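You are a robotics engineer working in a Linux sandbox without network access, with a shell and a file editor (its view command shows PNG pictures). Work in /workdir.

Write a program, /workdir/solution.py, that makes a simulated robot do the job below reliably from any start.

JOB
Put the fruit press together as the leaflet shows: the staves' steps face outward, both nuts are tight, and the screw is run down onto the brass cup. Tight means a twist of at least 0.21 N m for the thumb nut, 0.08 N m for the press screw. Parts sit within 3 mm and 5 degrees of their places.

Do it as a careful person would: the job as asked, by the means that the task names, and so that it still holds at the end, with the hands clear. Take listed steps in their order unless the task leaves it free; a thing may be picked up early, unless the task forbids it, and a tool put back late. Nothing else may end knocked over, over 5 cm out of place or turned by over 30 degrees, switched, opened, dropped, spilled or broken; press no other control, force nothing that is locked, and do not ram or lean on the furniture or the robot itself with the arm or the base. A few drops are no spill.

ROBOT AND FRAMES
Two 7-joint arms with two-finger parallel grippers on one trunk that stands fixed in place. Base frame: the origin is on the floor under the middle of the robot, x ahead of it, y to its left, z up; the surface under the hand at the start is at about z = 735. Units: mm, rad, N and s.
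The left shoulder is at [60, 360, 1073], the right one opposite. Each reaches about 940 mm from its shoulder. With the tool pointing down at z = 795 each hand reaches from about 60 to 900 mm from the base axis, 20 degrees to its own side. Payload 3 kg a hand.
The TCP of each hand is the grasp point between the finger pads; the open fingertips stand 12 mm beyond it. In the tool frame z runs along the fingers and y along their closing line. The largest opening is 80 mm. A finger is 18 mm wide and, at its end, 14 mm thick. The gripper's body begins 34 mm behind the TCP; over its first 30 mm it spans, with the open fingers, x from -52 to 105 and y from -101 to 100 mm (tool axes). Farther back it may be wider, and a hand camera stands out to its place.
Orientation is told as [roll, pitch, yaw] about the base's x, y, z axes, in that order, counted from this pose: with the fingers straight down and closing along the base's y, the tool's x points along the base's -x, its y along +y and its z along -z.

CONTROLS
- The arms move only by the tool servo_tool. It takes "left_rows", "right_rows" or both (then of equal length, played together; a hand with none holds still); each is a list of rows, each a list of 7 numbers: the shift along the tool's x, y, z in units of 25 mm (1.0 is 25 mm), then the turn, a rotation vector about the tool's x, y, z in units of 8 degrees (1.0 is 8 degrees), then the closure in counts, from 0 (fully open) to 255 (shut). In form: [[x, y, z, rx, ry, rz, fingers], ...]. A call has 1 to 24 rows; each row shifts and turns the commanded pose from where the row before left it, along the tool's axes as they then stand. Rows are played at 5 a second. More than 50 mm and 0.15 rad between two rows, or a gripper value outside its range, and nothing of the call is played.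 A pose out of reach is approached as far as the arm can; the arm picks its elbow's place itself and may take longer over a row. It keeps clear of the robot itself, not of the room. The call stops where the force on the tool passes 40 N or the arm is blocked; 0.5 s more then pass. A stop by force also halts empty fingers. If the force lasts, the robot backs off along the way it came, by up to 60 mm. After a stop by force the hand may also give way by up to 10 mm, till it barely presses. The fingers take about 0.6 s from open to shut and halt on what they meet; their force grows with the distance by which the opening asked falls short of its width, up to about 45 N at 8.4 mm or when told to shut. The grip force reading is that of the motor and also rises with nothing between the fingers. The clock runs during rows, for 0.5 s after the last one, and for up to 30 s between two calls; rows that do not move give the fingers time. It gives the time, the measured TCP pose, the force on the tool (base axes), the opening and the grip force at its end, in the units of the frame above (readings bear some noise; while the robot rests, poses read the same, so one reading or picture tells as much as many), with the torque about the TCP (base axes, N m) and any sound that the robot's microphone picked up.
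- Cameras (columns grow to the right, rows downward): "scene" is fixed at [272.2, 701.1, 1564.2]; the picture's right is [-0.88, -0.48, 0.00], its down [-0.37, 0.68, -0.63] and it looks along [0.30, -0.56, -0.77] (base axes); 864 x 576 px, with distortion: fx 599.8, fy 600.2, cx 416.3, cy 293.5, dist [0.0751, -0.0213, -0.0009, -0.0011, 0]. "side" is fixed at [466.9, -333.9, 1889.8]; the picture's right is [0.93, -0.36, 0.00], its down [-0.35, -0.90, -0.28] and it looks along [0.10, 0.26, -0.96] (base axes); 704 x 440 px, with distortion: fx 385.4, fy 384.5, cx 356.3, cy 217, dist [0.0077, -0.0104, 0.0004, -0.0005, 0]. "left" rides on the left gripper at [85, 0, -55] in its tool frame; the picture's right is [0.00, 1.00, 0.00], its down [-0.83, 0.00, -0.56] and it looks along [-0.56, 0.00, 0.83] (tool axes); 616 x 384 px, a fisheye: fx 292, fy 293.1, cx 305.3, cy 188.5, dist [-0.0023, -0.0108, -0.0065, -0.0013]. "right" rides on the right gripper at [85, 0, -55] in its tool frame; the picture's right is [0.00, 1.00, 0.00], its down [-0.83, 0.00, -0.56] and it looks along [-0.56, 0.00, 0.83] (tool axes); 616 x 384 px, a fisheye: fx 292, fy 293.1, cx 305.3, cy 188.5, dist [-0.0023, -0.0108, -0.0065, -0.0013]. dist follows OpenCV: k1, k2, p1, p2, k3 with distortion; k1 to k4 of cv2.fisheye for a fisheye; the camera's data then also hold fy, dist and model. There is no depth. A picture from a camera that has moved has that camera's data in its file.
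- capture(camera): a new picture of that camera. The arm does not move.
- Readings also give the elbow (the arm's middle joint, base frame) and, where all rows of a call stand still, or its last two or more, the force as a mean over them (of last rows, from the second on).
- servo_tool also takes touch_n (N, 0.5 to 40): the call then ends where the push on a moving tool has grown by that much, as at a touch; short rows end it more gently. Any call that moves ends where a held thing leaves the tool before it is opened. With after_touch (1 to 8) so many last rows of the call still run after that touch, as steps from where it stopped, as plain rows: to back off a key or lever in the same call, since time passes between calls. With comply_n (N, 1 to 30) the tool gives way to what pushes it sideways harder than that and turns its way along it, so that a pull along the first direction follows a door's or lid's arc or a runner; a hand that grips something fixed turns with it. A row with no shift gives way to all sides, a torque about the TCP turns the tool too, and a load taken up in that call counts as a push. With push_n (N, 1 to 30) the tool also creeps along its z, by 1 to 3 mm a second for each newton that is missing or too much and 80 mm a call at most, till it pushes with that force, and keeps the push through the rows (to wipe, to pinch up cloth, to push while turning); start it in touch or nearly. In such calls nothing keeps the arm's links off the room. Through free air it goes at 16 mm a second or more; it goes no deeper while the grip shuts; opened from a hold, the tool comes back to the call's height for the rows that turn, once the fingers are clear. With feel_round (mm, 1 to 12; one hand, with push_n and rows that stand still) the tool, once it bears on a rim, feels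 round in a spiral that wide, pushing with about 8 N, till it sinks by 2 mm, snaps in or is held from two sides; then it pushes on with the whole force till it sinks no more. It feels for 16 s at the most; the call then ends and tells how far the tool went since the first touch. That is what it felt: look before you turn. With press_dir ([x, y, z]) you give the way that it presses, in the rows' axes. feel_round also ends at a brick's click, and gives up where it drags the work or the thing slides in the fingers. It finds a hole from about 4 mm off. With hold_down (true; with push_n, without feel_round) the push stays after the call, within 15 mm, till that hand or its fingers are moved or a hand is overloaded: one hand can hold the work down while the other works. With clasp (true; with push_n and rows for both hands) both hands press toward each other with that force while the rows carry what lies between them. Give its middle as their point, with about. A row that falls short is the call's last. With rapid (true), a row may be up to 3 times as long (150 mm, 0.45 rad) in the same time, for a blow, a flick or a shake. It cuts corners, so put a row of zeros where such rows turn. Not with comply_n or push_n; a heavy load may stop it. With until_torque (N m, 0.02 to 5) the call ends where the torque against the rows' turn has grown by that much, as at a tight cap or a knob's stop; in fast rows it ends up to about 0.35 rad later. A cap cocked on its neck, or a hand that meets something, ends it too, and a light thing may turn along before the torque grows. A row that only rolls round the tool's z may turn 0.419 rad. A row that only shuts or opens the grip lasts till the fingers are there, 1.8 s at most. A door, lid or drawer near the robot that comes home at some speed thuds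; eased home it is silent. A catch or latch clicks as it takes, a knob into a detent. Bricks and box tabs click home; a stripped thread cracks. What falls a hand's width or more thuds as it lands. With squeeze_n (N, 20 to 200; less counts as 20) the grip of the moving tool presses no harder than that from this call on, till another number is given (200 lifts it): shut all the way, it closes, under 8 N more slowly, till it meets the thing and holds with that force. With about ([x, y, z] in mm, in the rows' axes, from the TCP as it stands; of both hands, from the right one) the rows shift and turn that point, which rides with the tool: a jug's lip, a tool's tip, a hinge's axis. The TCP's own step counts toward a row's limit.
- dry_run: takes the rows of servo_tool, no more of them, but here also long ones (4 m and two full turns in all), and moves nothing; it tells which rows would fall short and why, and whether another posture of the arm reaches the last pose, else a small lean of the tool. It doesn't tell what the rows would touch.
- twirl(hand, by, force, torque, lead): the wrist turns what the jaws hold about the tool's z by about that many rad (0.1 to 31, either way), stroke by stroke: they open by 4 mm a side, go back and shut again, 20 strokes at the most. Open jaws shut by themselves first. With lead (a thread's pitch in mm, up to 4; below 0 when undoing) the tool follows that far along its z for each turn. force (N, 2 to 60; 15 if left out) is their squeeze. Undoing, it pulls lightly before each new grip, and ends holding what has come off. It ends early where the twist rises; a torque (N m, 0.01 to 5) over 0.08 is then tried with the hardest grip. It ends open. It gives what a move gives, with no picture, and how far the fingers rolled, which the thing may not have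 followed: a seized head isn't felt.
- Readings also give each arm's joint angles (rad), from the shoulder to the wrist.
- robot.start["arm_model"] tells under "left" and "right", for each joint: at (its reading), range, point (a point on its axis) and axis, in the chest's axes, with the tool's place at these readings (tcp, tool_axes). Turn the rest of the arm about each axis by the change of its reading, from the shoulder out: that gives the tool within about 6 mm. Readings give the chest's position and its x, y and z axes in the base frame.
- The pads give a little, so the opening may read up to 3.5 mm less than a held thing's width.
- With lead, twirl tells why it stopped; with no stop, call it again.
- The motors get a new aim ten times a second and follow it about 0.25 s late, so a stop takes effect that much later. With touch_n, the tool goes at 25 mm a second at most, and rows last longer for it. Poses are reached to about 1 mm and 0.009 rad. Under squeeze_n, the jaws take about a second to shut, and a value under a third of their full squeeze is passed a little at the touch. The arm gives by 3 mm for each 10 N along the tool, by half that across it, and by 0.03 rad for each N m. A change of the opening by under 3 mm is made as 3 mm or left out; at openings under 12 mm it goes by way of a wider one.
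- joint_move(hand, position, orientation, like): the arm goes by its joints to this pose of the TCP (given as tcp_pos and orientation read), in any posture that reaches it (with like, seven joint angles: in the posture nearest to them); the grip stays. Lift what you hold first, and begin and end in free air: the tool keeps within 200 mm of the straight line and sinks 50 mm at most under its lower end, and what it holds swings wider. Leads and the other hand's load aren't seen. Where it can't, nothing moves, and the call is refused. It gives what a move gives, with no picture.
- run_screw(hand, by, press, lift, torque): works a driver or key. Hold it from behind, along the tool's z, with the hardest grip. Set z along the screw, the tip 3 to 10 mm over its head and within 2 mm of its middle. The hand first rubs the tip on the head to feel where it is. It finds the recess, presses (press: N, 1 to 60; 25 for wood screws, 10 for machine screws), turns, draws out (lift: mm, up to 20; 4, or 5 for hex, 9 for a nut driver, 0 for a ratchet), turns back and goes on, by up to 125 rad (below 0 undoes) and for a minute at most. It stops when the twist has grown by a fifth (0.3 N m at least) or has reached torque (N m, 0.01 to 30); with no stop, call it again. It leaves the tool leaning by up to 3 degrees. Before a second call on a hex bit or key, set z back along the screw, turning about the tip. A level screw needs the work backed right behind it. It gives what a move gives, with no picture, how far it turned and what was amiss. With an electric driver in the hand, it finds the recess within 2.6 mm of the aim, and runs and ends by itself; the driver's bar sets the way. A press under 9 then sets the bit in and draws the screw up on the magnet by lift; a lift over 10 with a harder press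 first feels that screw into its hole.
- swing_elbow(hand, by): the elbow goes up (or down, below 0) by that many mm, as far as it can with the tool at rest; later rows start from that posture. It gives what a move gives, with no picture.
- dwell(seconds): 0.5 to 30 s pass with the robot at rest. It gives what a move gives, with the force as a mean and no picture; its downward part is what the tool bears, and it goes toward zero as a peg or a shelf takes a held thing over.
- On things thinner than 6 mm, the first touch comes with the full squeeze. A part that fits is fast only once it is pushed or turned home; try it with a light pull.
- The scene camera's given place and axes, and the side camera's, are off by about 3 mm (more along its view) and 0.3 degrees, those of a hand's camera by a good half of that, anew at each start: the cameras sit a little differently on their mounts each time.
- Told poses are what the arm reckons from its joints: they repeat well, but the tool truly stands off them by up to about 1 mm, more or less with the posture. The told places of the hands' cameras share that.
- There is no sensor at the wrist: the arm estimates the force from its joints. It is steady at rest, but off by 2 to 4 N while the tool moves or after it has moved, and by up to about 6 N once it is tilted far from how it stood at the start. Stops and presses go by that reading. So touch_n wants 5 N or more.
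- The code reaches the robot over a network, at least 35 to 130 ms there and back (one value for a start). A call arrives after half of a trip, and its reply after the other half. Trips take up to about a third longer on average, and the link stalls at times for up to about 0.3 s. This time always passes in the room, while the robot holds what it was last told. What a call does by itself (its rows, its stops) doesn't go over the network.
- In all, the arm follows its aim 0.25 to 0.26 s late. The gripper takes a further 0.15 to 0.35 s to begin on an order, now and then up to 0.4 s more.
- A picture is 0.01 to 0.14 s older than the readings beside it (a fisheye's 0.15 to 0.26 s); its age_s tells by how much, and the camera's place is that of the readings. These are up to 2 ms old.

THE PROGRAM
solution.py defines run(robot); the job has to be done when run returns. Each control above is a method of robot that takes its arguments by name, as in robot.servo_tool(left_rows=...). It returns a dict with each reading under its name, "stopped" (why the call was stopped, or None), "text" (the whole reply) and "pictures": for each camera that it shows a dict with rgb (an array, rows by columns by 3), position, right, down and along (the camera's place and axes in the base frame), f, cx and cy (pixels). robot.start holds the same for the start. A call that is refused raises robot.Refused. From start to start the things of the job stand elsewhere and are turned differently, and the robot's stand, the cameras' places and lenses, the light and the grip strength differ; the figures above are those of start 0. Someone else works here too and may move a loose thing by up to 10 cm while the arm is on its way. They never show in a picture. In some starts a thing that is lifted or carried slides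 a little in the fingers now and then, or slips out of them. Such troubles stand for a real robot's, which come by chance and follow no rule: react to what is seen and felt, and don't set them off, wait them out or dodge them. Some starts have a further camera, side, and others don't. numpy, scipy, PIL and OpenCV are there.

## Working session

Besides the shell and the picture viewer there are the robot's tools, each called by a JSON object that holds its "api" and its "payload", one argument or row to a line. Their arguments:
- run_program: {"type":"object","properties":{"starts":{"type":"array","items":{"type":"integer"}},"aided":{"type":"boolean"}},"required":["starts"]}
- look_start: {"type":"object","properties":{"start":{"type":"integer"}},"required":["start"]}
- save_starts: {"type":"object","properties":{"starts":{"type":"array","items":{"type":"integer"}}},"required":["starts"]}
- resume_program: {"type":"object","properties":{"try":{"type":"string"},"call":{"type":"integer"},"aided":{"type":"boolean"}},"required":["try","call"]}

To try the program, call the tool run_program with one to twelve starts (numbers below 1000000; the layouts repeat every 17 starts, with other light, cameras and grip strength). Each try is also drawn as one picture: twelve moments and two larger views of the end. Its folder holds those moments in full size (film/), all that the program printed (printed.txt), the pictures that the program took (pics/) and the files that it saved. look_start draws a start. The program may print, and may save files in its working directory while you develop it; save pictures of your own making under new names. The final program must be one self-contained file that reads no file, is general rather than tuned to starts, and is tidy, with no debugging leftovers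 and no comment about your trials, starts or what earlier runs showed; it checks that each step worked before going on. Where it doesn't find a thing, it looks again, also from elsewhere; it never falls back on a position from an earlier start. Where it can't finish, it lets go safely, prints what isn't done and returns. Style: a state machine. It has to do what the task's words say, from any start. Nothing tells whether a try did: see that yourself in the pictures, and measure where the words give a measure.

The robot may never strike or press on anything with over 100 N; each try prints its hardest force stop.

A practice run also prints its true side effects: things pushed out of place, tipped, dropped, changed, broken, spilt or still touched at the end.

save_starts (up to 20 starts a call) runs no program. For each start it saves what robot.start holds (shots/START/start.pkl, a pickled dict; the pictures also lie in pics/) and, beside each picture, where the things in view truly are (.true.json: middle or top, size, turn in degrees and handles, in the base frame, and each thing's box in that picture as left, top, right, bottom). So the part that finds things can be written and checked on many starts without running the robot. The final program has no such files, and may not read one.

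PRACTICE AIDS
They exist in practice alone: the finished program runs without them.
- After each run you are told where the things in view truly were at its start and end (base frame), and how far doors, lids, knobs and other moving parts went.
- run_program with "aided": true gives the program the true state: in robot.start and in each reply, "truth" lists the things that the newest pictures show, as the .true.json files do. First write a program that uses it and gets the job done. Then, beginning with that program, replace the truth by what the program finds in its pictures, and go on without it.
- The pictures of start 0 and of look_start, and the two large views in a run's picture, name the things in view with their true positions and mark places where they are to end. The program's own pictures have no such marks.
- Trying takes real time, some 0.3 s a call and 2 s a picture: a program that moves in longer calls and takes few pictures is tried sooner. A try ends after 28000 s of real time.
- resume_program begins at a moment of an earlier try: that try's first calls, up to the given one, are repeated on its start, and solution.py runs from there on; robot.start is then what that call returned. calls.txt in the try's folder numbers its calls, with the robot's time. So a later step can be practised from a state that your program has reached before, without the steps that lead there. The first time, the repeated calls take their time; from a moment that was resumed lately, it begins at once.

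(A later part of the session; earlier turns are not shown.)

```bash
cd /workdir && cat src/3_vision.py src/4_survey.py
```

```text
# ---------------------------------------------------------------- pictures

CAMERA = frame(85, 0, -55, pitch=-34.2) @ frame(yaw=90)     # as built, in the tool frame


@dataclass(eq=False)
class Mount:
    """Where a hand's camera sits in the tool frame."""
    pose: np.ndarray


class View:
    """A picture of a hand's camera, with the tool's pose, its opening and its load."""

    def __init__(self, picture, pose, mount, opening, load=None):
        self.pose, self.mount = pose, mount
        self.fingers = Thing("fingers", finger_shape(opening), np.eye(4), held=True)
        self.carried = [self.fingers, load] if load else [self.fingers]
        self.focal = np.array([picture["f"], picture.get("fy", picture["f"])])
        self.centre = np.array([picture["cx"], picture["cy"]]) - 0.5
        self.lens = np.r_[np.asarray(picture["dist"], float)[3::-1], 1]
        self.image = cv2.GaussianBlur(picture["rgb"].astype(np.float32), (0, 0), 0.6)

    def to_camera(self, thing=None):
        """The pose that takes a thing's points, or the base frame's, to the camera's axes."""
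        if thing is None:
            return inv(self.pose @ self.mount.pose)
        return (inv(self.mount.pose) if thing.held else self.to_camera()) @ thing.pose

    def project(self, points):
        radius = np.hypot(points[..., 0], points[..., 1]) + 1e-9
        angle = np.arctan2(radius, points[..., 2])
        scale = angle * np.polyval(self.lens, np.minimum(angle, 1.2) ** 2) / radius
        return points[..., :2] * scale[..., None] * self.focal + self.centre

    def shows(self, pixels):
        """Whether the pixels lie in the lens's circle and above the gripper's body."""
        right, down = np.moveaxis((pixels - self.centre) / self.focal, -1, 0)
        return ((np.hypot(right, down) < 1.0) & (pixels[..., 1] > 3)
                & (down < 0.63 - 0.2 * right ** 2))

    def silhouette(self, solids, grow):
        """The pixels that the solids cover, and so many more all round."""
        cover = np.zeros(self.image.shape[:2], np.uint8)
        for solid in solids:
            pixels = self.project(apply(self.to_camera(), surface([solid], 12)))
            hull = cv2.convexHull(pixels.astype(np.int32))
            cv2.fillConvexPoly(cover, hull, 1)
            cv2.polylines(cover, [hull], True, 1, 2 * grow + 1)
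        return cover > 0

    def sample(self, pixels, image=None):
        return cv2.remap(self.image if image is None else image, pixels.astype(np.float32),
                         None, cv2.INTER_LINEAR, borderMode=cv2.BORDER_REPLICATE)


class Sighting:
    """The edges of a thing that one view should show, and the contrast across each."""
    STEP = 0.25

    def __init__(self, view, thing, others, slack):
        self.view, self.thing = view, thing
        to_camera = view.to_camera(thing)
        eye = inv(to_camera)[:3, 3]
        edges = np.vstack([thing.shape.marks] + [
            solid.edges(eye) for solid in thing.shape.solids if solid.sharp])
        edges = move_edges(to_camera, edges)
        edges = edges[view.shows(view.project(edges[:, :3]))]
        for other in [] if thing is view.fingers else {thing, *view.carried, *others}:
            pose = view.to_camera(other)
            for solid in other.shape.solids:
                grow = -0.15 if other is thing else 1.0
                edges = edges[~solid.moved(pose).hides(edges[:, :3], np.zeros(3), grow)]
        pixels = view.project(edges[:, :3])
        along = view.project(edges[:, :3] + edges[:, 3:6]) - pixels
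        per_mm = norm(along, axis=1)
        scale = view.focal[0] / norm(edges[:, :3], axis=1)
        keep = per_mm > 0.3 * scale
        self.points = apply(inv(to_camera), edges[keep, :3])
        self.pixels, along = pixels[keep], along[keep] / per_mm[keep, None]
        self.normals = along[:, ::-1] * [1, -1]
        if not keep.any():
            return
        self.middle = int((slack * scale.max() + 4) / self.STEP)
        offsets = np.arange(-self.middle - 3, self.middle + 4) * self.STEP
        cuts = self.pixels[:, None] + self.normals[:, None] * offsets[:, None]
        profile = sum(view.sample(cuts + k * along[:, None]) for k in (-1, 0, 1)) / 3
        shade = np.clip(profile.mean(axis=(1, 2), keepdims=True) / 70, 1 / 3, 1)
        slope = (profile[:, 6:] - profile[:, :-6]) / shade
        sign = edges[keep, 6:]
        self.contrast = np.where(sign, np.maximum(sign * slope[..., 0], 0),
                                 norm(slope, axis=2) / math.sqrt(3))

    def offsets(self):
        """How far each edge has moved across itself since the sighting was made, in pixels."""
        pixels = self.view.project(apply(self.view.to_camera(self.thing), self.points))
        return ((pixels - self.pixels) * self.normals).sum(axis=1)

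    def slopes(self, body, axes):
        """Change of the offsets with each of the body's six moves that is named."""
        pose, before = body.pose, self.offsets()
        columns = []
        for step in np.eye(6)[axes] * 0.05:
            body.pose = pose @ twist(step)
            columns.append((self.offsets() - before) / 0.05)
        body.pose = pose
        return np.array(columns).T

    def peaks(self):
        c = self.contrast
        is_peak = (c[:, 1:-1] >= c[:, 2:]) & (c[:, 1:-1] > c[:, :-2])
        return np.pad(is_peak * np.clip((c[:, 1:-1] - 3) / 12, 0, 1), ((0, 0), (1, 1)))

    def rating(self, blur):
        """For each edge and offset, how near a clear edge of the picture is."""
        span = np.arange(-int(2 * blur / self.STEP), int(2 * blur / self.STEP) + 1)
        peaks = np.pad(self.peaks(), ((0, 0), (len(span) // 2,) * 2))
        width = self.contrast.shape[1]
        return np.max([peaks[:, i:i + width] * math.exp(-(k * self.STEP / blur) ** 2)
                       for i, k in enumerate(span)], axis=0)

    def matches(self, reach):
        """Offset and strength of the picture's best edge near each of the model's."""
        grid = (np.arange(self.contrast.shape[1]) - self.middle) * self.STEP
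        near = np.exp(-((grid - self.offsets()[:, None]) / reach) ** 2)
        peaks = self.peaks()
        best = np.argmax(peaks * near * self.contrast ** 0.3, axis=1)
        best = np.clip(best, 1, len(grid) - 2)
        rows = np.arange(len(best))
        a, b, c = (self.contrast[rows, best + k] for k in (-1, 0, 1))
        fine = np.clip(0.5 * (a - c) / np.minimum(a - 2 * b + c, -1e-6), -1, 1)
        return grid[best] + fine * self.STEP, peaks[rows, best] * (near[rows, best] > 0.1)


def sight(pairs, others, slack):
    sightings = [Sighting(view, thing, others, slack) for view, thing in pairs]
    return [s for s in sightings if len(s.points) >= 6]


def search(sightings, body, spread):
    """Move the body, within the spread of its six moves, to where the edges match best."""
    spread = np.asarray(spread, float)
    axes = spread > 0
    slopes = [s.slopes(body, axes) for s in sightings]
    random = np.random.default_rng(0)
    best = np.zeros((1, axes.sum()))
    for share, blur, count in ((1, 2.5, 2500), (0.25, 1.6, 1200), (0.08, 1.0, 600)):
        tries = best[random.integers(len(best), size=count)]
        tries = np.vstack([best, tries + random.uniform(-share, share, tries.shape)])
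        score = -0.02 * sum(len(s.points) for s in sightings) * (tries ** 2).mean(axis=1)
        for s, slope in zip(sightings, slopes):
            rating = s.rating(blur)
            index = np.rint((tries * spread[axes]) @ slope.T / s.STEP).astype(int) + s.middle
            index = np.clip(index, 0, rating.shape[1] - 1)
            score += rating[np.arange(len(rating)), index].sum(axis=1)
        best = tries[np.argsort(-score)[:12]]
    move = np.zeros(6)
    move[axes] = best[0] * spread[axes]
    body.pose = body.pose @ twist(move)


def adjust(sightings, priors):
    """Robust least squares on the edges. Priors: {body: (pose, its six uncertainties)}.

    Returns the share of the edges that the pictures show where they should be.
    """
    axes = {body: np.asarray(sigma) > 0 for body, (_, sigma) in priors.items()}
    ends = np.cumsum([a.sum() for a in axes.values()])
    columns = {body: slice(end - axes[body].sum(), end) for body, end in zip(axes, ends)}
    stiffness = np.concatenate([np.asarray(sigma, float)[axes[body]] ** -2
                                for body, (_, sigma) in priors.items()])
    blocks = []
    for s in sightings:
        blocks.append(np.zeros((len(s.points), ends[-1])))
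        for body in {s.thing, s.view, s.view.mount} & set(priors):
            blocks[-1][:, columns[body]] = s.slopes(body, axes[body])
    jacobian = np.vstack(blocks)
    for reach in (2.5, 1.8, 1.3, 1.0, 1.0):
        found, strength = np.hstack([s.matches(reach) for s in sightings])
        error = np.concatenate([s.offsets() for s in sightings]) - found
        drift = np.concatenate([untwist(inv(pose) @ body.pose)[axes[body]]
                                for body, (pose, _) in priors.items()])
        step = np.zeros(ends[-1])
        for _ in range(4):
            weight = strength / (1 + ((error + jacobian @ step) / (0.4 * reach)) ** 2) / 0.7 ** 2
            step = -np.linalg.solve((jacobian.T * weight) @ jacobian + np.diag(stiffness),
                                    jacobian.T @ (weight * error) + stiffness * drift)
        for body in priors:
            move = np.zeros(6)
            move[axes[body]] = step[columns[body]]
            body.pose = body.pose @ twist(move)
    return float(np.mean(strength * np.exp(-(error + jacobian @ step) ** 2)))


def measure(thing, views, spread, others=(), sigma=None):
    """Fit the thing's pose to the views; returns how well it matches, 0 to 1."""
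    spread = np.asarray(spread, float)
    pairs = [(view, thing) for view in views]
    prior = thing.pose, spread if sigma is None else sigma
    size = max(norm(s.pose[:3, 3]) + norm(s.half) for s in thing.shape.solids)
    sightings = sight(pairs, others, norm(spread[:3]) + math.radians(spread[3:].max()) * size)
    if sightings:
        search(sightings, thing, spread)
        sightings = sight(pairs, others, 2)
    return adjust(sightings, {thing: prior}) if sightings else 0.0


def calibrate(mount, views, base=None):
    """Fit the camera's mount to the finger pads in its views, and to the base if given."""
    pairs = [(view, view.fingers) for view in views]
    priors = {mount: (CAMERA, (2, 2, 2.5, 0.15, 0.15, 0.15))}
    if base is None:
        search(sight(pairs, [], 8), mount, (6, 6, 7, 0, 0, 0))
    else:
        measure(base, views, (4, 4, 4, 0, 0, 3))
        pairs += [(view, base) for view in views]
        priors[base] = base.pose, (9, 9, 9, 0, 0, 9)
        priors.update({view: (view.pose, (0.3, 0.3, 0.3, 0.06, 0.06, 0.06)) for view in views})
    return [adjust(sight(pairs, [], 2), priors) for _ in range(2)][-1]


# ---------------------------------------------------------------- finding things

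# Mean and spread of log(red / green), log(green / blue) and log(green), less the table's.
COLOURS = {
    "table": ((0.0, 0.0, -0.03), (0.035, 0.06, 0.25)),
    "red": ((0.53, -0.05, -0.75), (0.2, 0.1, 0.5)),
    "print": ((0.6, 0.0, -1.4), (0.35, 0.3, 0.55)),
    "brass": ((0.08, 0.52, 0.03), (0.09, 0.28, 0.3)),
    "wood": ((0.14, 0.19, -0.22), (0.07, 0.09, 0.25)),
    "brown": ((0.19, 0.19, -0.8), (0.08, 0.16, 0.33)),
    "dark": ((0.0, 0.0, -1.15), (0.09, 0.18, 0.6)),
    "steel": ((-0.02, -0.12, -0.15), (0.045, 0.07, 0.5)),
}


def likeness(tones, colour, shade=0.0):
    """In the shade, allowed for up to so deep, a material looks darker and richer."""
    mean, spread = np.array(COLOURS[colour], np.float32)
    if shade:
        mean = mean + np.clip((mean[2] - tones[..., 2:]) / 0.8, 0, shade) * (*mean[:2], -0.8)
    return np.exp(-(((tones - mean) / spread) ** 2).sum(axis=-1) / 2)


def stand_out(image, blur):
    return image - cv2.GaussianBlur(image, (0, 0), blur)


class Chart:
    """Maps of the materials at given heights above the table, fused from several views."""
    CELL = 2.5

    def __init__(self, views, region=((270, 1080), (-680, 680))):
        axes = [np.arange(low - 40, high + 40, self.CELL) for low, high in region]
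        grid = np.meshgrid(*axes, indexing="ij")
        self.ground = np.stack([*grid, np.full_like(grid[0], TABLE)], axis=-1)
        self.views = views
        self.tones = [self.tones_of(view) for view in views]
        self.levels = {}

    @staticmethod
    def tones_of(view):
        """The picture's tones less the table's, and where the hand is not in the way."""
        red, green, blue = np.moveaxis(np.log(view.image + 4), -1, 0)
        tones = np.dstack([red - green, green - blue, green])
        hand = [solid.moved(view.pose) for thing in view.carried for solid in thing.solids()]
        free = view.shows(np.moveaxis(np.indices(green.shape)[::-1], 0, -1))
        free = (free & ~view.silhouette(hand, 5)).astype(np.float32)
        x, y = np.mgrid[330:1000:8, -620:620:8]
        pixels = view.project(apply(view.to_camera(), np.dstack([x, y, 0 * x + TABLE])))
        seen = view.sample(pixels, tones)[view.sample(pixels, free) > 0.9]
        seen = seen[seen[:, 2] >= np.percentile(seen[:, 2], 40)] if len(seen) else np.zeros((1, 3))
        table = np.median(seen, axis=0)
        for _ in range(8):
            weight = np.exp(-(((seen - table) / (0.03, 0.04, 0.15)) ** 2).sum(axis=1)) + 1e-9
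            table = weight @ seen / weight.sum()
        return np.dstack([tones - table, free]).astype(np.float32)

    def layer(self, colour, height):
        """How much each cell at that height looks like the material."""
        if height not in self.levels:
            level = []
            for view, tones in zip(self.views, self.tones):
                points = apply(view.to_camera(), self.ground + height * UP).astype(np.float32)
                drop = (view.pose @ view.mount.pose)[2, 3] - TABLE - height
                seen = view.sample(view.project(points), tones)
                steep = max(drop, 0) / norm(points, axis=-1)
                level.append((seen[..., :3].astype(np.float16),
                              (seen[..., 3] * steep ** 8).astype(np.float32)))
            self.levels = {height: level}
        alike = sum(weight * likeness(seen, colour) for seen, weight in self.levels[height])
        return alike / (sum(weight for _, weight in self.levels[height]) + 1e-3)

    def table(self):
        """The bounds of the table top, in x and in y."""
        bare = self.layer("table", 0) > 0.4
        xs = self.ground[bare.mean(axis=1) > 0.3, 0, 0]
        ys = self.ground[0, bare.mean(axis=0) > 0.3, 1]
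        return np.array([(xs[0], xs[-1]), (ys[0], ys[-1])])

    def templates(self, shape):
        """For each material and height, the shape's top faces against their surroundings."""
        reach = max(norm(s.pose[:2, 3]) + norm(s.half) for s in shape.solids if s.colour) + 14
        axis = np.arange(-int(reach / self.CELL), int(reach / self.CELL) + 1) * self.CELL
        x, y = np.meshgrid(axis, axis, indexing="ij")
        faces = []
        for solid in shape.solids:
            if solid.colour:
                top = solid.pose[2, 3] + (solid.half[2] if solid.pose[2, 2] > 0.99 else 0)
                gap = solid.distance(np.dstack([x, y, 0 * x + top - 0.01]))
                if solid.colour == "print":
                    gap = np.hypot((x - solid.pose[0, 3]) * 2, y - solid.pose[1, 3]) - solid.half[0]
                faces.append((solid.colour, round(top), gap))
        templates = {}
        for colour, top in sorted({face[:2] for face in faces}, key=lambda face: face[::-1]):
            own = np.min([g for c, t, g in faces if (c, t) == (colour, top)], axis=0)
            alike = np.min([g for c, t, g in faces if c == colour], axis=0)
            higher = np.min([g for c, t, g in faces if t > top] + [0 * x + 9], axis=0)
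            inside = np.clip(1 - own / 1.2, 0, 1) * (higher > 0.5)
            around = (own < 12) & (alike > 4)
            if inside.any():
                templates[colour, top] = inside / inside.sum() - around / max(around.sum(), 1)
        if shape.alone:
            gap = np.min([g for _, _, g in faces], axis=0)
            inside, around = gap < 1, (gap > 6) & (gap < 14)
            templates["table", 0] = 0.5 * (around / around.sum() - inside / inside.sum())
        return templates

    def peaks(self, shape, taken=(), count=1, turns=None):
        """The best (score, pose) pairs for the shape standing on the table, clear of the taken."""
        templates = self.templates(shape)
        layers = [self.layer(*key) for key in templates]
        size = len(next(iter(templates.values())))
        if turns is None:
            turns = np.arange(0, shape.period, 330 / size) if shape.period > 30 else [0]
        best = np.full(self.ground.shape[:2], -1.0, np.float32)
        best_turn = np.zeros_like(best)
        for turn in turns:
            spin = cv2.getRotationMatrix2D(((size - 1) / 2,) * 2, turn, 1)
            score = sum(cv2.filter2D(layer, -1, cv2.warpAffine(template, spin, (size, size)),
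                                     borderType=cv2.BORDER_CONSTANT)
                        for layer, template in zip(layers, templates.values())) / len(layers)
            best_turn[score > best] = turn
            best = np.maximum(best, score)
        for thing in taken:
            for solid in thing.solids():
                level = self.ground + (solid.pose[2, 3] - TABLE) * UP
                best[solid.distance(level) < 10] = -1
        found = []
        for _ in range(count):
            cell = np.unravel_index(np.argmax(best), best.shape)
            found.append((float(best[cell]), frame(*self.ground[cell], best_turn[cell])))
            best[norm(self.ground - self.ground[cell], axis=-1) < 26] = -1
        return found

    def find(self, name, taken, count=1, shape=None, turns=None):
        """Up to so many things of that name whose colours and edges the views bear out."""
        shape = shape or SHAPES[name]
        rated = []
        for score, pose in self.peaks(shape, taken, count + 2, turns):
            if score > 0.12 and (len(rated) < count or score > 0.7 * rated[count - 1][1]):
                thing = Thing(name, shape, pose)
                match = measure(thing, self.views, (6, 6, 0, 0, 0, min(shape.period, 6)), taken)
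                rated.append((score * match, score, thing))
        rated.sort(key=first, reverse=True)
        return [thing for rating, _, thing in rated[:count] if rating > 0.07]


def lookalikes(thing):
    """Its pose, and the poses that fill nearly the same space."""
    middle = frame(*thing.shape.middle)
    quarters = range(0, 360, 90)
    turns = {"stave": [frame(yaw=a, roll=b) for a in quarters for b in (0, 180)],
             "beam": [frame(roll=a) for a in quarters],
             "cup": [np.eye(4), frame(roll=180)],
             "nut": [frame(yaw=a, roll=b) for a in (0, 15) for b in (0, 180)]}
    return [thing.pose @ middle @ turn @ inv(middle) for turn in turns.get(thing.name, [np.eye(4)])]


def identify(thing, guesses, views, others, spread, odds=lambda poses: [1]):
    """Give the thing the pose, measured from each guess, that most edges bear out.

    Returns its rating, which is much like a match.
    """
    rated = []
    for thing.pose in list(guesses):
        match = measure(thing, views, spread, others)
        shown = sum(len(s.points) for s in sight([(view, thing) for view in views], others, 1))
        rated.append((match * (shown / 400) ** 0.3 * odds(thing.pose[None])[0] ** 0.5, thing.pose))
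    rating, thing.pose = max(rated, key=first)
    return rating


class Hunt:
    """The search for a fallen thing, which may stand, lie or lean at any height.

    A state is the place of its middle, its heading, its lean and its turn about its own axis.
    """
    LEANS = {0: 2, 50: 1, 70: 1, 90: 4, 110: 1, 130: 1, 180: 1}     # with the effort spent on each

    def __init__(self, thing, views, region, others):
        self.thing, self.views, self.region, self.others = thing, views, region, others
        self.room = Room(others)
        self.solids = [solid for solid in thing.shape.solids if solid.colour]
        self.chart = Chart(views, region)
        self.gains = [self.gains_of(view, tones) for view, tones in zip(views, self.chart.tones)]
        self.cores = [surface([replace(solid, half=np.maximum(solid.half - 2.5, 0.1))], 14)
                      for solid in self.solids]
        self.middle = thing.shape.middle
        self.random = np.random.default_rng(0)

    def gains_of(self, view, tones):
        """For each of the thing's solids, how much each pixel speaks for it."""
        tones, free = tones[..., :3], tones[..., 3]
        own = {solid.colour: likeness(tones, solid.colour, 1.3) for solid in self.solids}
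        known, explained = False, 0
        for colour in ("", *COLOURS):
            solids = [s for s in self.room.solids if s.colour == colour and s.bore < 20]
            cover = view.silhouette(solids, 1)
            share = 1 if colour in ("", *own) else likeness(tones, colour)
            known, explained = known | cover, np.maximum(explained, cover * share)
        gains = {colour: np.where(known, np.maximum(seen - explained, 0),
                                  stand_out(seen ** 0.7 * ~known, 25) - 0.2)
                 for colour, seen in own.items()}
        return [(gains[solid.colour] * free).astype(np.float32) for solid in self.solids]

    def poses(self, states):
        poses = np.tile(np.eye(4), (len(states), 1, 1))
        poses[:, :3, :3] = Rotation.from_euler("ZYZ", states[:, 3:], degrees=True).as_matrix()
        poses[:, :3, 3] = states[:, :3] - poses[:, :3, :3] @ self.middle
        return poses

    def seeds(self):
        """For each lean, states that put one of the thing's solids on a patch of its colour."""
        heights = np.arange(8, 100, 15)
        odds = 0
        for view, gains in zip(self.views, self.gains):
            levels = [view.project(apply(view.to_camera(), self.chart.ground + height * UP))
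                      for height in heights]
            odds += np.array([[view.sample(pixels, gain) for gain in gains] for pixels in levels])
        odds = odds.astype(float).clip(1e-3) ** 2
        for angle, effort in self.LEANS.items():
            count = 2500 * effort
            cells = self.random.choice(odds.size, count, p=odds.ravel() / odds.sum())
            level, which, i, j = np.unravel_index(cells, odds.shape)
            turns = np.c_[self.random.uniform(0, 360, count), np.full(count, angle),
                          90 * self.random.integers(4, size=count)]
            offsets = np.array([solid.pose[:3, 3] - self.middle for solid in self.solids])[which]
            offsets = Rotation.from_euler("ZYZ", turns, degrees=True).apply(offsets)
            patches = self.chart.ground[i, j] + heights[level, None] * UP
            yield effort, np.c_[patches - offsets, turns]

    def plausible(self, poses):
        """How likely each pose is for lying low, in the region and not within other things."""
        points = apply_all(poses, np.vstack(self.cores)[::2])
        sunk = np.clip(self.room.depths(points) / 3, 0, 1).mean(axis=1)
        lowest = points[..., 2].min(axis=1) - TABLE
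        low = np.interp(lowest, (-10, -3, 5, 30, 70, 140), (0, 1, 1, 0.8, 0.6, 0))
        middles = points[..., :2].mean(axis=1)
        inside = (middles == middles.clip(*self.region.T)).all(axis=1)
        return (1 - sunk) ** 4 * low * inside

    def cover(self, states):
        """How much of the thing's colours each state would cover in the views."""
        poses, total = self.poses(states), 0
        for view, gains in zip(self.views, self.gains):
            seen = view.to_camera() @ poses
            for solid, core, gain in zip(self.solids, self.cores, gains):
                points = apply_all(seen, core)
                ray = points.mean(axis=1, keepdims=True)
                ray = (ray @ seen[:, :3, :3])[:, 0] @ solid.pose[:3, :3] / norm(ray, axis=2)
                area = np.abs(ray) @ (solid.half.prod() / solid.half)
                total += area * view.sample(view.project(points), gain).mean(axis=1)
        return total * self.plausible(poses)

    def guesses(self):
        """The best few poses of each lean, by their colours and well apart."""
        for effort, states in self.seeds():
            rating = self.cover(states)
            for size in np.geomspace(1, 0.15, 30):
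                order = np.argsort(-rating)
                _, firsts = np.unique(states[order, :4] // 15, axis=0, return_index=True)
                best = order[np.sort(firsts)[:int(300 * effort * size)]]
                states, rating = states[best], rating[best]
                tries = states + size * self.random.normal(0, (6, 6, 6, 12, 0, 0), states.shape)
                rated = self.cover(tries)
                states[rated > rating], rating = tries[rated > rating], np.maximum(rated, rating)
            for k in range(effort + 2):
                best = states[[np.argmax(rating)]]
                gaps = norm((states - best)[:, :3], axis=1)
                turns = np.abs(wrap((states - best)[:, 3]))
                rating[gaps + turns < 20 if k < effort else gaps < 60] = -np.inf
                yield self.poses(best)[0]

    def settle(self, guesses, spread):
        return identify(self.thing, guesses, self.views, self.others, spread, self.plausible)

    def run(self, hints):
        """Returns how well the views show the thing at the pose that it is given."""
        self.settle([*hints, *self.guesses()], (7, 7, 6, 6, 6, 8))
        self.settle([self.thing.pose, self.thing.rested()], (7, 7, 3, 2, 2, 8))
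        moves = [frame(yaw=yaw) for yaw in (0, -15, 15, -30, 30)]
        if self.thing.name == "stave":      # its long edges match anywhere along their line
            moves += [frame(z=z) for z in (-20, -10, 10, 20)]
        if self.thing.shape.period > 30:
            self.settle([pose @ move for pose in lookalikes(self.thing) for move in moves],
                        (7, 7, 6, 3, 3, 8))
        return self.settle(lookalikes(self.thing), (5, 5, 4, 3, 3, 5))
```

```bash
cd /workdir && cat src/5_arms.py
```

```text
# ---------------------------------------------------------------- the arms

UPPER_ARM, FOREARM, FLANGE = 327.0, 393.0, 207.0
ELBOW_OFFSET = 0.21     # rad, between the forearm's axis and the line to the elbow
SKIN = 20.0             # how far the links reach beyond the points that stand for them
NECK = surface([rod(28, (-240, -120))], 20)
WRIST = surface([rod(28, (-30, 102)), box((0, 240), 36, (88, 92)),
                 box((200, 300), 56, (-20, 80))], 20)
FITTINGS = [box((-52, -30), 32, (-82, -46)), box((28, 90), 24, (-98, -68)),
            box(36, 24, (-28, 5), at=CAMERA)]
EASY_POSTURE = np.array([-0.5, -0.4, 0, 2.4, 0, 1.1])       # fingers down, elbow up
LEVEL_POSTURE = np.array([0.5, -0.1, 0.3, 2.4, 1.8, 1.2])   # fingers toward the other arm


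def palm_points():
    """Points on the gripper's body and on what stands out from it, in the tool frame."""
    body = surface([box(40, 204, (-110, -34))], 8)
    body[:, 0] *= np.interp(body[:, 2], (-76, -36), (1.55, 1))
    return np.vstack([body, surface(FITTINGS, 8), surface([box(56, (-92, -44), (-150, -110))], 14)])


def hand_shape(opening):
    """The whole hand, with room beside its fingers and round its camera."""
    fingers = [box(34, sorted((side * opening / 2, side * (opening / 2 + 24))), (-34, 12))
               for side in (1, -1)]
    return Shape([*fingers, box(46, 204, (-50, -34)), box(62, 204, (-110, -50)), *FITTINGS,
                  box((40, 135), 80, (-135, -42)), rod(48, (-260, -110))])


def finger_points(opening):
    return surface([box(width, sorted((side * opening / 2, side * (opening / 2 + thick))), z)
                    for width, thick, z in ((18, 14, (-6, 12)), (20, 19, (-20, -6)),
                                            (20, 24, (-34, -20))) for side in (1, -1)], 5)


PALM = palm_points()


def stance(pose, near):
    """A tool pose as its place, its heading (counted from near that one) and its lean."""
    yaw = near + wrap(heading(pose @ FINGERS_DOWN) - near)
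    return np.r_[pose[:3, 3], yaw, untwist(frame(yaw=-yaw) @ pose @ FINGERS_DOWN)[3:5]]


def pose_of(six):
    """The tool pose of a stance."""
    return frame(*six[:4]) @ twist([0, 0, 0, *six[4:], 0]) @ FINGERS_DOWN


def between(start, end, step=45.0, turn=7.2):
    """The stances after the start up to the end, at most so many mm and degrees apart."""
    count = max(1, norm((end - start)[:3]) / step, norm((end - start)[3:]) / turn)
    return np.linspace(start, end, math.ceil(count) + 1)[1:]


def straight(start, end, step=45.0):
    """The poses on the shortest way from one pose to another."""
    start = stance(start, 0)
    return [pose_of(s) for s in between(start, stance(end, start[3]), step)]


class Setback(Exception):
    """A step did not work."""


class Room:
    """The solids that a hand has to keep clear of."""

    def __init__(self, things):
        self.solids = [solid for thing in things for solid in thing.solids()]
        middles = np.array([s.pose[:3, 3] for s in self.solids]).reshape(-1, 3)
        halves = np.array([np.abs(s.pose[:3, :3]) @ s.half for s in self.solids]).reshape(-1, 3)
        self.low, self.high = middles - halves, middles + halves

    def free(self, pose):
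        """How much room a hand would have at a part whose middle is there."""
        return self.gaps(pose[None, :3, 3] + 45 * UP, 130).min()

    def depths(self, points):
        """How deep each point lies within the solids; below 0 outside them."""
        depth = np.full(points.shape[:-1], -10.0)
        for solid, low, high in zip(self.solids, self.low - 10, self.high + 10):
            near = ((points > low) & (points < high)).all(axis=-1)
            depth[near] = np.maximum(depth[near], -solid.distance(points[near]))
        return depth

    def gaps(self, points, within):
        """The distances from the points to those solids that may be so near."""
        beyond = np.maximum(points.min(axis=0) - self.high, self.low - points.max(axis=0))
        near = itertools.compress(self.solids, beyond.max(axis=1) < within)
        return np.array([solid.distance(points).min() for solid in near] + [within])


class Arm:
    """One arm: its readings, its camera, what it can reach and how it gets there."""
    MARGIN = 18.0       # kept from all things on the way
    CRUISE = 80.0       # and from the table

    def __init__(self, robot, side, readings):
        self.robot, self.side, self.readings = robot, side, readings
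        self.sign = 1 if side == "left" else -1
        self.shoulder = (np.array(robot.start["chest position"])
                         + robot.start["arm_model"][side]["point"][0])
        self.rest = hand_frame(400, 560 * self.sign, 1130)
        self.mount = Mount(CAMERA)
        self.closure = 0
        self.load = None        # what it holds, as a thing in the tool frame

    def reading(self, name):
        return self.readings[f"{self.side}_{name}"]

    @property
    def pose(self):
        roll, pitch, yaw = np.degrees(self.reading("orientation"))
        return frame(*self.reading("tcp_pos"), yaw, pitch, roll) @ FINGERS_DOWN

    @property
    def opening(self):
        return self.reading("gripper_width")

    @opening.setter
    def opening(self, width):
        """Takes effect with the next rows."""
        self.closure = int(np.clip(round(255 * (1 - width / 80)), 0, 255))

    def look(self):
        picture = self.robot.capture(camera=self.side)["pictures"][self.side]
        return View(picture, self.pose, self.mount, self.opening, self.load)

    # What it can reach

    def easy_yaw(self, pose):
        """The heading at which the wrist is midway between its stops."""
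        x, y, _ = pose[:3, 3] - self.shoulder
        return math.degrees(math.atan2(y, x)) - 45 * self.sign

    @property
    def wound(self):
        """How far the wrist stands turned from its middle."""
        return self.sign * (math.degrees(self.reading("joint angles")[6]) + 45)

    def wrist(self, pose, forearm=None):
        """The wrist's centre, if the forearm leaves it that way or else toward the shoulder."""
        along = pose[:3, 2]
        flange = pose[:3, 3] - FLANGE * along
        return flange + 88 * across(self.shoulder - flange if forearm is None else forearm, along)

    def links(self, pose):
        """Points within the links behind the hand, with the elbow up and a little out."""
        back = self.shoulder - self.wrist(pose)
        cosine = (back @ back + FOREARM ** 2 - UPPER_ARM ** 2) / (2 * FOREARM * norm(back))
        rise = math.acos(min(1, cosine)) + ELBOW_OFFSET
        elbow = across(np.array([0, 0.12 * self.sign, 1]), unit(back))
        forearm = math.cos(rise) * unit(back) + math.sin(rise) * elbow
        inward = self.sign * unit(np.cross(forearm, pose[:3, 2]))
        joint = np.c_[forearm, np.cross(inward, forearm), inward, self.wrist(pose, forearm)]
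        return np.vstack([apply(pose, NECK), apply(joint, WRIST)])

    def strain(self, pose):
        """How near the pose is to the arm's limits; infinite beyond them."""
        near = norm((pose[:3, 3] - FLANGE * pose[:3, 2] - self.shoulder)[:2])
        far = norm(self.wrist(pose) - self.shoulder)
        wound = abs(wrap(heading(pose @ FINGERS_DOWN) - self.easy_yaw(pose)))
        if near < 245 or far > 715 or wound > 164 + (715 - far) / 2:
            return math.inf
        return (max(0, 285 - near) / 20 + (max(0, far - 650) / 30) ** 2
                + (max(0, wound - 120) / 35) ** 2 + far / 1000 + wound / 200)

    def cost(self, pose, fingers, room):
        """How awkward it is to come down to the pose; infinite where that won't do."""
        strain = max(self.strain(pose), self.strain(shifted(pose, 110 * UP)))
        if strain == math.inf:
            return strain
        for points, radius, easy in ((apply(pose, fingers), 0, 6), (apply(pose, PALM), 0, 15),
                                     (self.links(pose), SKIN, 25)):
            gaps = room.gaps(points, easy + radius) - radius
            if gaps.min() < -easy / 6 or points[:, 2].min() - radius < TABLE + 0.5:
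                return math.inf
            strain += easy / 4 * ((easy + 1.5) / (gaps.clip(-1, easy) + 1.5) - 1).sum()
        return strain

    def above(self, pose, room, points=None, floor=MARGIN):
        """The lowest pose straight over the given one that has the margin all round."""
        points = self.outline() if points is None else points
        pose = shifted(pose, max(0, TABLE + floor - apply(pose, points)[:, 2].min()) * UP)
        while True:
            gap = min(room.gaps(apply(pose, points), self.MARGIN).min(),
                      room.gaps(self.links(pose), self.MARGIN + SKIN).min() - SKIN)
            if gap >= self.MARGIN - 0.01:
                return pose
            pose = shifted(pose, max(self.MARGIN - gap, 6) * UP)

    def facing(self, pose):
        """The frame on the table under the pose whose x points away from the shoulder."""
        return frame(*pose[:2, 3], TABLE, self.easy_yaw(pose) + 45 * self.sign)

    def close_up(self, target, turn, room):
        """The (cost, pose) pair of an easy close look at the target, the wrist turned so far."""
        rated, centre = [], at_height(self.facing(target), target[2, 3])
        for tilt, share in itertools.product((0, -15, 15, 30), (1, 0.5)):
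            pose = centre @ frame(pitch=-tilt) @ hand_frame(0, 0, 60, share * turn - 45 * self.sign)
            pose = self.above(pose, room)
            rated.append((min(self.strain(pose), 20) + abs(tilt) / 15 + 6 * (1 - share), pose))
        return min(rated, key=first)

    def outline(self):
        """Points on the hand and on what it holds."""
        opening = max(self.opening, 80 * (1 - self.closure / 255))
        load = [surface(self.load.solids(), 12)] if self.load else []
        return np.vstack([PALM[::2], finger_points(opening)[::3], *load])

    # How it gets there

    def ends(self, goal):
        """The stances here and at the goal, with headings that keep the wrist off its stops."""
        return (stance(self.pose, self.easy_yaw(self.pose) + self.wound),
                stance(goal, self.easy_yaw(goal) + np.clip(self.wound, -8, 8)))

    def route(self, goal, room):
        """Poses up from here, along the lowest arch over all in the way, and down to the goal."""
        start, end = self.ends(goal)
        track = np.vstack([start, between(start, end, 25, 10)])
        points = self.outline()
        floor = self.CRUISE if apart(self.pose, goal) > 30 else self.MARGIN
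        heights = np.array([self.above(pose_of(s), room, points, floor)[2, 3] for s in track])
        needed = np.pad(np.where(heights > track[:, 2] + 0.01, heights, 0), 1)
        track[:, 2] = heights = np.max([needed[:-2], heights, needed[2:]], axis=0)
        corners = [0]
        while corners[-1] < len(track) - 1:
            rise = heights[corners[-1] + 1:] - heights[corners[-1]]
            slopes = rise / np.arange(1, len(rise) + 1)
            corners.append(corners[-1] + 1 + np.flatnonzero(slopes > slopes.max() - 0.01)[-1])
        stops = [start, *track[corners], end]
        return [pose_of(s) for a, b in zip(stops, stops[1:]) if norm(b - a) > 0.01
                for s in [*between(a, b), b]] + [goal]

    def rows(self, poses):
        steps = [untwist(inv(a) @ b) for a, b in zip([self.pose] + poses, poses)]
        return [(step / (25, 25, 25, 8, 8, 8)).round(5).tolist() + [self.closure] for step in steps]

    def can_carry(self, pick, put):
        """Whether the arm, from its present posture, would get to the one pose and the other."""
        here, end = self.ends(put)
        low, lift = stance(pick, here[3]), np.r_[100 * UP, 0, 0, 0]
        stops = [here, low, low + lift, end + lift, end]
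        poses = [pose_of(s) for a, b in zip(stops, stops[1:]) for s in between(a, b, 150, 25)]
        reply = self.robot.dry_run(**{f"{self.side}_rows": self.rows(poses)})
        return f"{self.side} hand would fall short" not in reply

    def call(self, control, **arguments):
        """Run one of the robot's controls; returns whether it ended early."""
        reply = getattr(self.robot, control)(**arguments)
        self.readings.update(reply)
        if "left the tool" in reply["text"]:
            self.call("dwell", seconds=0.8)     # till the fingers have shut
        return bool(reply["stopped"]) or "out of reach" in reply["text"]

    def play(self, poses, **options):
        rows = self.rows(poses)
        return any(self.call("servo_tool", **{f"{self.side}_rows": rows[i:i + 24]}, **options)
                   for i in range(0, len(rows), 24))

    def move(self, goal, step=45.0, **options):
        """Go straight to the goal and come to rest; returns whether it ended early."""
        return self.play(straight(self.pose, goal, step) + [goal], **options)

    def arch(self, goal, room):
        """Go to the lowest free pose over the goal; returns whether it ended early."""
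        stopped = self.play(self.route(self.above(goal, room), room))
        self.check_load()
        return stopped

    def travel(self, goal, room):
        """The same, with a second attempt in which a stretched arm first draws in."""
        if self.arch(goal, room):
            for pose in (self.pose, goal):
                excess = max(0, norm(self.wrist(pose) - self.shoulder) - 560)
                self.arch(shifted(pose, -excess * self.facing(pose)[:3, 0]), room)
            if self.arch(goal, room):
                raise Setback(f"the {self.side} arm was stopped on its way")

    def look_from(self, goal, room):
        """A view from over the goal, or from as near to it as the arm gets."""
        with suppress(Setback):
            self.travel(goal, room)
        return self.look()

    def swing(self, goal):
        """Go by the joints, high above the table, to a pose that may lean toward the other arm."""
        turn = goal @ FINGERS_DOWN
        posture = EASY_POSTURE + (LEVEL_POSTURE - EASY_POSTURE) * lean(turn) / 90
        wrist = wrap(self.sign * (heading(turn) - self.easy_yaw(goal)) - 0.85 * lean(turn)) - 45
        yaw, pitch, roll = Rotation.from_matrix(turn[:3, :3]).as_euler("ZYX").tolist()
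        self.call("joint_move", hand=self.side, position=goal[:3, 3].tolist(),
                  orientation=[roll, pitch, yaw], like=[*posture.tolist(), math.radians(wrist)])
        self.check_load()

    @property
    def splayed(self):
        """Whether the elbow has swung out."""
        return abs(self.reading("joint angles")[2]) > 0.5

    def park(self, room):
        """Go high and aside, with the elbow up."""
        if apart(self.pose, self.rest) > 20:
            self.travel(self.rest, room)
        if self.splayed:
            self.swing(self.rest)

    def lower(self, goal, touch, beyond=0.0):
        """Go down to the goal, or so far beyond, till the tool bears on something.

        Returns how high above the goal it is left.
        """
        end = shifted(goal, -beyond * UP)
        for _ in range(4):
            over = at_height(goal, self.pose[2, 3])
            poses = straight(self.pose, over, 5) + straight(over, end, 3 if beyond else 5) + [end]
            stopped = self.play(poses, touch_n=touch)
            self.check_load()
            left = self.pose[2, 3] - goal[2, 3]
            if not stopped or left < 1.5 or over[2, 3] - self.pose[2, 3] < 1.5:
                break
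        return left

    def grip(self, width):
        self.opening = width
        self.play([self.pose])

    def press(self, poses, force, **options):
        """Play the poses while pushing straight down."""
        down = (-UP @ self.pose[:3, :3]).round(4).tolist()
        return self.play(poses, push_n=force, press_dir=down, **options)

    def rolls(self, angle, step):
        """The poses that turn the tool clockwise about its own axis."""
        count = math.ceil(abs(angle) / step)
        return [self.pose @ frame(yaw=angle * (k + 1) / count) for k in range(count)]

    def feel_twist(self, angle):
        """Turn a little and come to rest; returns the twist against it, in N m."""
        poses = self.rolls(angle, angle)
        self.play(poses * 2)
        return self.reading("ft_torque")[2]

    def check_load(self):
        if self.load and self.opening < 3:
            raise Setback(f"the {self.load.name} has slipped out of the fingers")


def meeting(giver, other):
    """Where the giver goes so that it and a hand at that pose in its frame lean in alike."""
    axes = [UP - other[:3, 2], UP + other[:3, 2], (1, 0, 0)]
    turn, _ = Rotation.align_vectors([(0, -giver.sign, 0), -UP, (-1, 0, 0.4)], axes, (10, 1, 0.1))
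    return frame(500, 0, 1120) @ twist([0, 0, 0, *turn.as_rotvec(True)]) @ frame(*-other[:3, 3] / 2)


def move_together(arms, goals):
    """Both hands go to their goals at once, high above the table."""
    rows = [arm.rows([pose_of(s) for s in between(*arm.ends(goal))])
            for arm, goal in zip(arms, goals)]
    count = max(map(len, rows)) + 2
    rows = [own + [[0] * 6 + [arm.closure]] * (count - len(own)) for arm, own in zip(arms, rows)]
    for i in range(0, count, 24):
        if arms[0].call("servo_tool", **{f"{arm.side}_rows": own[i:i + 24]
                                         for arm, own in zip(arms, rows)}):
            break
```

```bash
cd /workdir && cat src/6_plans.py; ./build.sh; awk 'length>100' dev/sol.py; python3 -m pyflakes dev/sol.py 2>&1 | head
```

```text
# ---------------------------------------------------------------- the leaflet's steps

POOR = 30       # the cost of a grip that is used only if the part can't be got to a better place


@dataclass(eq=False)
class Grip:
    """A way to hold a part: the tool's pose in the part's frame."""
    pose: np.ndarray
    approach: np.ndarray    # the same before the fingers close and turn the part into line
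    cost: float = 0.0
    kind: tuple = ()        # shared by grips that are likely to fail alike

    @property
    def upright(self):
        return self.pose[2, 2] < -0.999 and norm(self.pose[:2, 3]) < 0.1


def pinches(x, y, floor, yaw=0, tilts=(0, 10, -10, 20, -20, 30, -30), cost=0.0, weight=1.0, roll=0):
    """Grips whose pads cover the point x, y and whose tips come down to the floor's height."""
    grips = []
    for tilt in tilts:
        height = floor + 6 * math.cos(math.radians(tilt)) + 9 * math.sin(math.radians(abs(tilt)))
        pads = hand_frame(x, y, height, yaw, tilt)
        grips.append(Grip(pads @ frame(z=-6), pads @ frame(roll=roll) @ frame(z=-6),
                          cost + weight * (tilt / 20) ** 2))
    return grips


def stave_grips():
    return [grip for yaw in (90, -90) for y in (0, -3.5, 3.5)
            for grip in pinches(-3, y, 83.5, yaw, (0, 10, -10, 20, -20, 30), abs(y) / 7)]


def hoop_grips(radius):
    """By a lug, the hand leaning outward."""
    grips = []
    for tilt in (0, 10, 20, 30, 38):
        x = radius + 2 + 9 * math.cos(math.radians(tilt)) + 6 * math.sin(math.radians(tilt))
        grips += pinches(x, 0, 2, 0, [tilt], 0, 0.5) + pinches(x, 0, 2, 180, [-tilt], 1, 0.5)
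    return grips


def low_grips(highest):
    """For a low round part; those that are high, off its middle or askew serve in tight places."""
    return pinches(0, 0, 2, weight=3) + [
        grip for x, roll in ((0, 0), (-5, 0), (-5, 5), (-5, -5))
        for grip in pinches(x, 0, highest, 0, (0, 6, 12, 15, 22), 5 - x + 2 * abs(roll), roll=roll)]


def beam_grips():
    """By its sides; held far off its middle, it may sag in the fingers."""
    return [grip for x, cost in ((0, 0), (-25, 3), (25, 3), (50, POOR)) for roll in (0, 9, -9)
            for grip in pinches(x, 0, 7.5 if roll else 5, cost=cost + abs(roll) / 2, roll=roll)]


@dataclass
class Step:
    """One kind of part and where it goes."""
    name: str
    host: str           # the thing that takes it
    seats: list         # its poses in the host's frame
    depth: float        # how far above its seat it begins to go in
    width: float        # of the place where it is held
    grips: list
    thread: float = 0.0     # how much of that depth it is screwed down
    play: float = 16.0      # how much wider than the part the fingers open
    aside: float = 0.0      # how far it has to be moved aside to show the place that takes it
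    settles: float = 2.0    # from how far above its seat it slides home by itself

    @property
    def opening(self):
        return self.width + self.play

    def __post_init__(self):
        room = Room([Thing(self.name, SHAPES[self.name], np.eye(4))])
        self.grips = [grip for grip in self.grips
                      if room.gaps(apply(grip.approach, PALM), 8).min() > 5
                      and room.gaps((grip.pose @ CAMERA)[None, :3, 3], 40).min() > 36]


STEPS = [
    Step("stave", "base", POCKETS, 18, 8, stave_grips()),
    Step("wide hoop", "base", [frame(z=FLOOR, yaw=90)], 82, 9.8, hoop_grips(68.3)),
    Step("narrow hoop", "base", [frame(z=127, yaw=90)], 18, 9.8, hoop_grips(62.2)),
    Step("plate", "base", [frame(z=FLOOR)], 82, 27.2, pinches(0, 0, 53)),
    Step("cup", "plate", [frame(z=59.5)], 12.5, 35.6, low_grips(8)),
    Step("beam", "base", [frame(z=SHOULDER)], 32, 29.8, beam_grips(), aside=45, settles=25),
    Step("nut", "base", [frame(x, z=190) for x in (-POST, POST)], 14.5, 30.5, low_grips(8), 7.5),
    Step("screw", "beam", [frame(z=-32)], 58, 23.4, pinches(0, 0, 100, weight=20), 21),
]
TABLETOP = Thing("table", Shape([]), np.eye(4))


@dataclass
class Plan:
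    """Which arm takes which part where, and how it holds it."""
    step: Step
    arm: Arm
    part: Thing
    grip: Grip
    host: Thing
    seat: np.ndarray    # the part's pose to be, in the host's frame
    passing: bool = False       # whether the part is only picked up for the other hand
    dragging: bool = False      # whether it is only slid along, under the shut fingers
    tries: int = 0

    @property
    def target(self):
        return self.host.pose @ self.seat

    @property
    def putting_back(self):
        return self.host is TABLETOP and not self.passing

    def fulfilled(self, above=0.0):
        """Whether the part sits in its seat, or so far above it."""
        pose, period = self.part.pose, self.part.shape.period
        turn = wrap(heading(pose) - heading(self.target), period) if period else 0
        return (apart(pose, self.target) < 3 and abs(pose[2, 3] - self.target[2, 3] - above) < 3
                and lean(pose) < 5 and (abs(turn) < 4 or self.step.thread > 0))

    def take_up(self):
        """From now on the part is the arm's load."""
        shape = self.part.shape.moved(inv(self.grip.pose))
        self.arm.load = Thing(self.part.name, shape, np.eye(4), held=True)

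    def reversed(self, room, table):
        """The plan that puts the part back where it stood; one that had fallen, in the open."""
        seat = self.clear_place(room, table) if self.part.strayed else self.part.pose
        step = Step(self.step.name, TABLETOP.name, [], 52, self.step.width, [], play=self.step.play)
        return Plan(step, self.arm, self.part, self.grip, TABLETOP, seat)

    def clear_place(self, room, table):
        """A pose for the part, leaning as it did, just above a free spot that both hands reach."""
        points, fingers = surface(self.part.shape.solids, 8), finger_points(self.step.opening)
        bottom = at_height(self.part.middle, apply(self.part.pose, points)[:, 2].min())
        rated = []
        for x, y in itertools.product(*(np.arange(low + 75, high - 75, 30) for low, high in table)):
            far = math.hypot(x - self.arm.shoulder[0], abs(y) + abs(self.arm.shoulder[1]))
            effort = (max(0, far - 680) / 30) ** 2 - room.free(frame(x, y, TABLE + 10)) / 8
            for yaw in range(0, 360, 45) if far < 900 else []:
                seat = frame(x, y, TABLE + 12, yaw) @ inv(bottom) @ self.part.pose
                crowded = 25 - room.gaps(apply(seat, points) - 10 * UP, 25).min()
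                awkward = self.arm.cost(seat @ self.grip.pose, fingers, room)
                rated.append((effort + crowded + awkward, seat))
        return min(rated, key=first)[1]


def make_plan(step, parts, host, things, arms, penalty):
    """The easiest of the moves that bring all the parts to the step's seats, or None.

    The penalty is a further cost for an arm and a grip.
    """
    turns = [frame(yaw=yaw) for yaw in np.arange(0, 360, SHAPES[step.name].period or 5)]
    fingers = finger_points(step.opening)
    options = list(itertools.product(arms, step.grips))
    picks, puts = [], []
    for part in parts:
        room = Room([thing for thing in things if thing is not part])
        picks.append([[arm.cost(part.pose @ turn @ grip.approach, fingers, room) for turn in turns]
                      for arm, grip in options])
    room = Room([thing for thing in things if [thing] != parts])
    for seat in step.seats:
        puts.append([[arm.cost(host.pose @ seat @ turn @ grip.pose, fingers, room)
                      for turn in turns] for arm, grip in options])
    total = (np.min(picks, axis=2)[:, None] + np.min(puts, axis=2)[None]
             + [grip.cost + penalty(arm, grip) for arm, grip in options])
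    best = total.min(axis=2)
    i, j = min(zip(*linear_sum_assignment(np.minimum(best, 1000))), key=lambda pair: best[pair])
    if best[i, j] == math.inf:
        return None
    k = np.argmin(total[i, j])
    arm, grip = options[k]
    parts[i].pose = parts[i].pose @ turns[np.argmin(picks[i][k])]
    return Plan(step, arm, parts[i], grip, host, step.seats[j] @ turns[np.argmin(puts[j][k])])


def all_round(width, *heights):
    return [(width, [frame(z=z, yaw=yaw) for yaw in range(0, 180, 10)]) for z in heights]


# Where a fallen part may be held, best first: its width there, and frames whose y runs across it.
HOLDS = {
    "stave": [(width, [frame(z=z, yaw=yaw)]) for z in (40, 25, 55, 10, 68, 78)
              for width, yaw in ((25.8, 0), (13.8, 90))],
    "plate": all_round(27.2, 30),
    "cup": all_round(35.6, 8.5),
    "beam": [(width, [frame(x, z=9, roll=roll) for x in (-off, off)]) for off in (32, 50, 70)
             for width, roll in ((29.8, 0), (18, 90))],
    "nut": all_round(30.5, 11),
    "screw": all_round(11.2, 62, 48, 34),
}
EASY, HARD = 10, 70     # the most that a rescue may cost while it can wait, and once it can't


class Rescue:
    """The ways in which an arm can get at a part that has fallen over or lies in a corner."""

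    def __init__(self, part, arm, room, table):
        self.part, self.arm, self.room, self.table = part, arm, room, table

    def holds(self, skews=(0, 16, -16, 32, -32), tilts=(0, 12, -12, 25, -25, 38),
              backs=(5, 7.5, 10)):
        """The steps that pick the part up, with the fingers coming so far askew to it."""
        part = self.part
        hands = [(hand_frame(yaw=yaw, tilt=tilt) @ frame(z=-back),
                  (tilt / 20) ** 2 + (back - 5) / 2)
                 for yaw, tilt, back in itertools.product((0, 180), tilts, backs)]
        for rank, (width, places) in enumerate(HOLDS[part.name]):
            for place, skew in itertools.product(places, skews):
                (x, y, z), point = (part.pose @ place)[:3, 1], (part.pose @ place)[:3, 3]
                yaw, slope = np.degrees([math.atan2(-x, y), math.atan2(z, math.hypot(x, y))])
                if abs(slope) < 21:
                    level = inv(part.pose) @ frame(*point, yaw, roll=slope)
                    askew, angle = level @ frame(yaw=skew), math.radians(abs(skew))
                    sag = (apart(part.pose @ place, part.middle) / 33) ** 4
                    effort = rank / 3 + (slope / 8) ** 2 + abs(skew) / 6 + sag
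                    kind = part.name, rank, skew
                    grips = [Grip(level @ hand, askew @ hand, effort + cost, kind)
                             for hand, cost in hands]
                    play = 16 + width / math.cos(angle) + 18 * math.tan(angle) - width
                    yield Step(part.name, TABLETOP.name, [], 52, width, grips, play=play)

    def rate(self, steps, pose):
        """The (cost, step, grip) triples for the part at that pose, the easiest first."""
        rated = []
        for step in steps:
            fingers = finger_points(step.opening)
            for grip in step.grips:
                cost = self.arm.cost(pose @ grip.approach, fingers, self.room)
                rated.append((cost + grip.cost, step, grip))
        return sorted(rated, key=first) or [(math.inf, None, None)]

    def pickups(self):
        """The (cost, plan) pairs that pick the part up for the other hand."""
        part = self.part
        for cost, step, grip in self.rate(self.holds(), part.pose)[:40]:
            yield cost, Plan(step, self.arm, part, grip, TABLETOP, part.pose, passing=True)

    def ways_out(self):
        """The (cost, shift) pairs that slide the part to where it is easy to pick up."""
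        part, holds = self.part, list(self.holds([0], (0, 25, -25), [10]))[:6]
        points = surface(part.solids(), 10) + 2 * UP
        for yaw in range(0, 360, 10) if self.rate(holds, part.pose)[0][0] > EASY else []:
            for length in range(40, 300, 40):
                way = length * frame(yaw=yaw)[:3, 0]
                edge = ((shifted(part.middle, way)[:2, 3, None] - self.table) * (1, -1)).min()
                swept = points + np.linspace(0, way, length // 4)[:, None]
                rubbing = (self.room.depths(swept) > 0).any(axis=0).mean()
                if edge < 35 or rubbing > 0.4:
                    break
                then = self.rate(holds, shifted(part.pose, 0.8 * way))[0][0]
                if then < EASY:
                    risk = max(0, 80 - edge) / 10 + (points[:, 2].min() - TABLE) / 4
                    yield then + risk + 20 * rubbing + length / 100, way
                    break

    def fingertips(self):
        """The step that sets the tips of the shut fingers on the part."""
        part, grips = self.part, []
        points = surface(part.solids(), 4)
        places = [part.pose @ place for _, places in HOLDS[part.name] for place in places]
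        for spot in {tuple(place[:2, 3].round()) for place in places}:
            top = points[norm(points[:, :2] - spot, axis=1) < 8, 2].max(initial=TABLE)
            for yaw, tilt in itertools.product(range(0, 360, 15), (0, 12, -12, 25, -25)):
                pose = hand_frame(*spot, top, yaw, tilt) @ frame(8 * np.sign(tilt), 0, -12)
                pose = inv(part.pose) @ pose
                grips.append(Grip(pose, pose, (tilt / 20) ** 2, (part.name, "drag", yaw // 45)))
        return Step(part.name, TABLETOP.name, [], 0, 0, grips, play=0)

    def drags(self):
        """The (cost, plan) pairs that slide the part out of a corner."""
        part, fingers = self.part, finger_points(0)
        starts = [entry for entry in self.rate([self.fingertips()], part.pose) if entry[0] < HARD]
        ways = sorted(self.ways_out(), key=first)[:12] if starts else []
        for _, step, grip in starts[:16]:
            for effort, way in ways:
                worst = max(self.arm.cost(shifted(part.pose @ grip.pose, shift), fingers, self.room)
                            for shift in np.linspace(0, way, int(norm(way) / 12)))
                goal = shifted(part.pose, way)
                plan = Plan(step, self.arm, part, grip, TABLETOP, goal, dragging=True)
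                yield EASY + effort + grip.cost + worst / 2, plan
python3.13: No module named pyflakes
```

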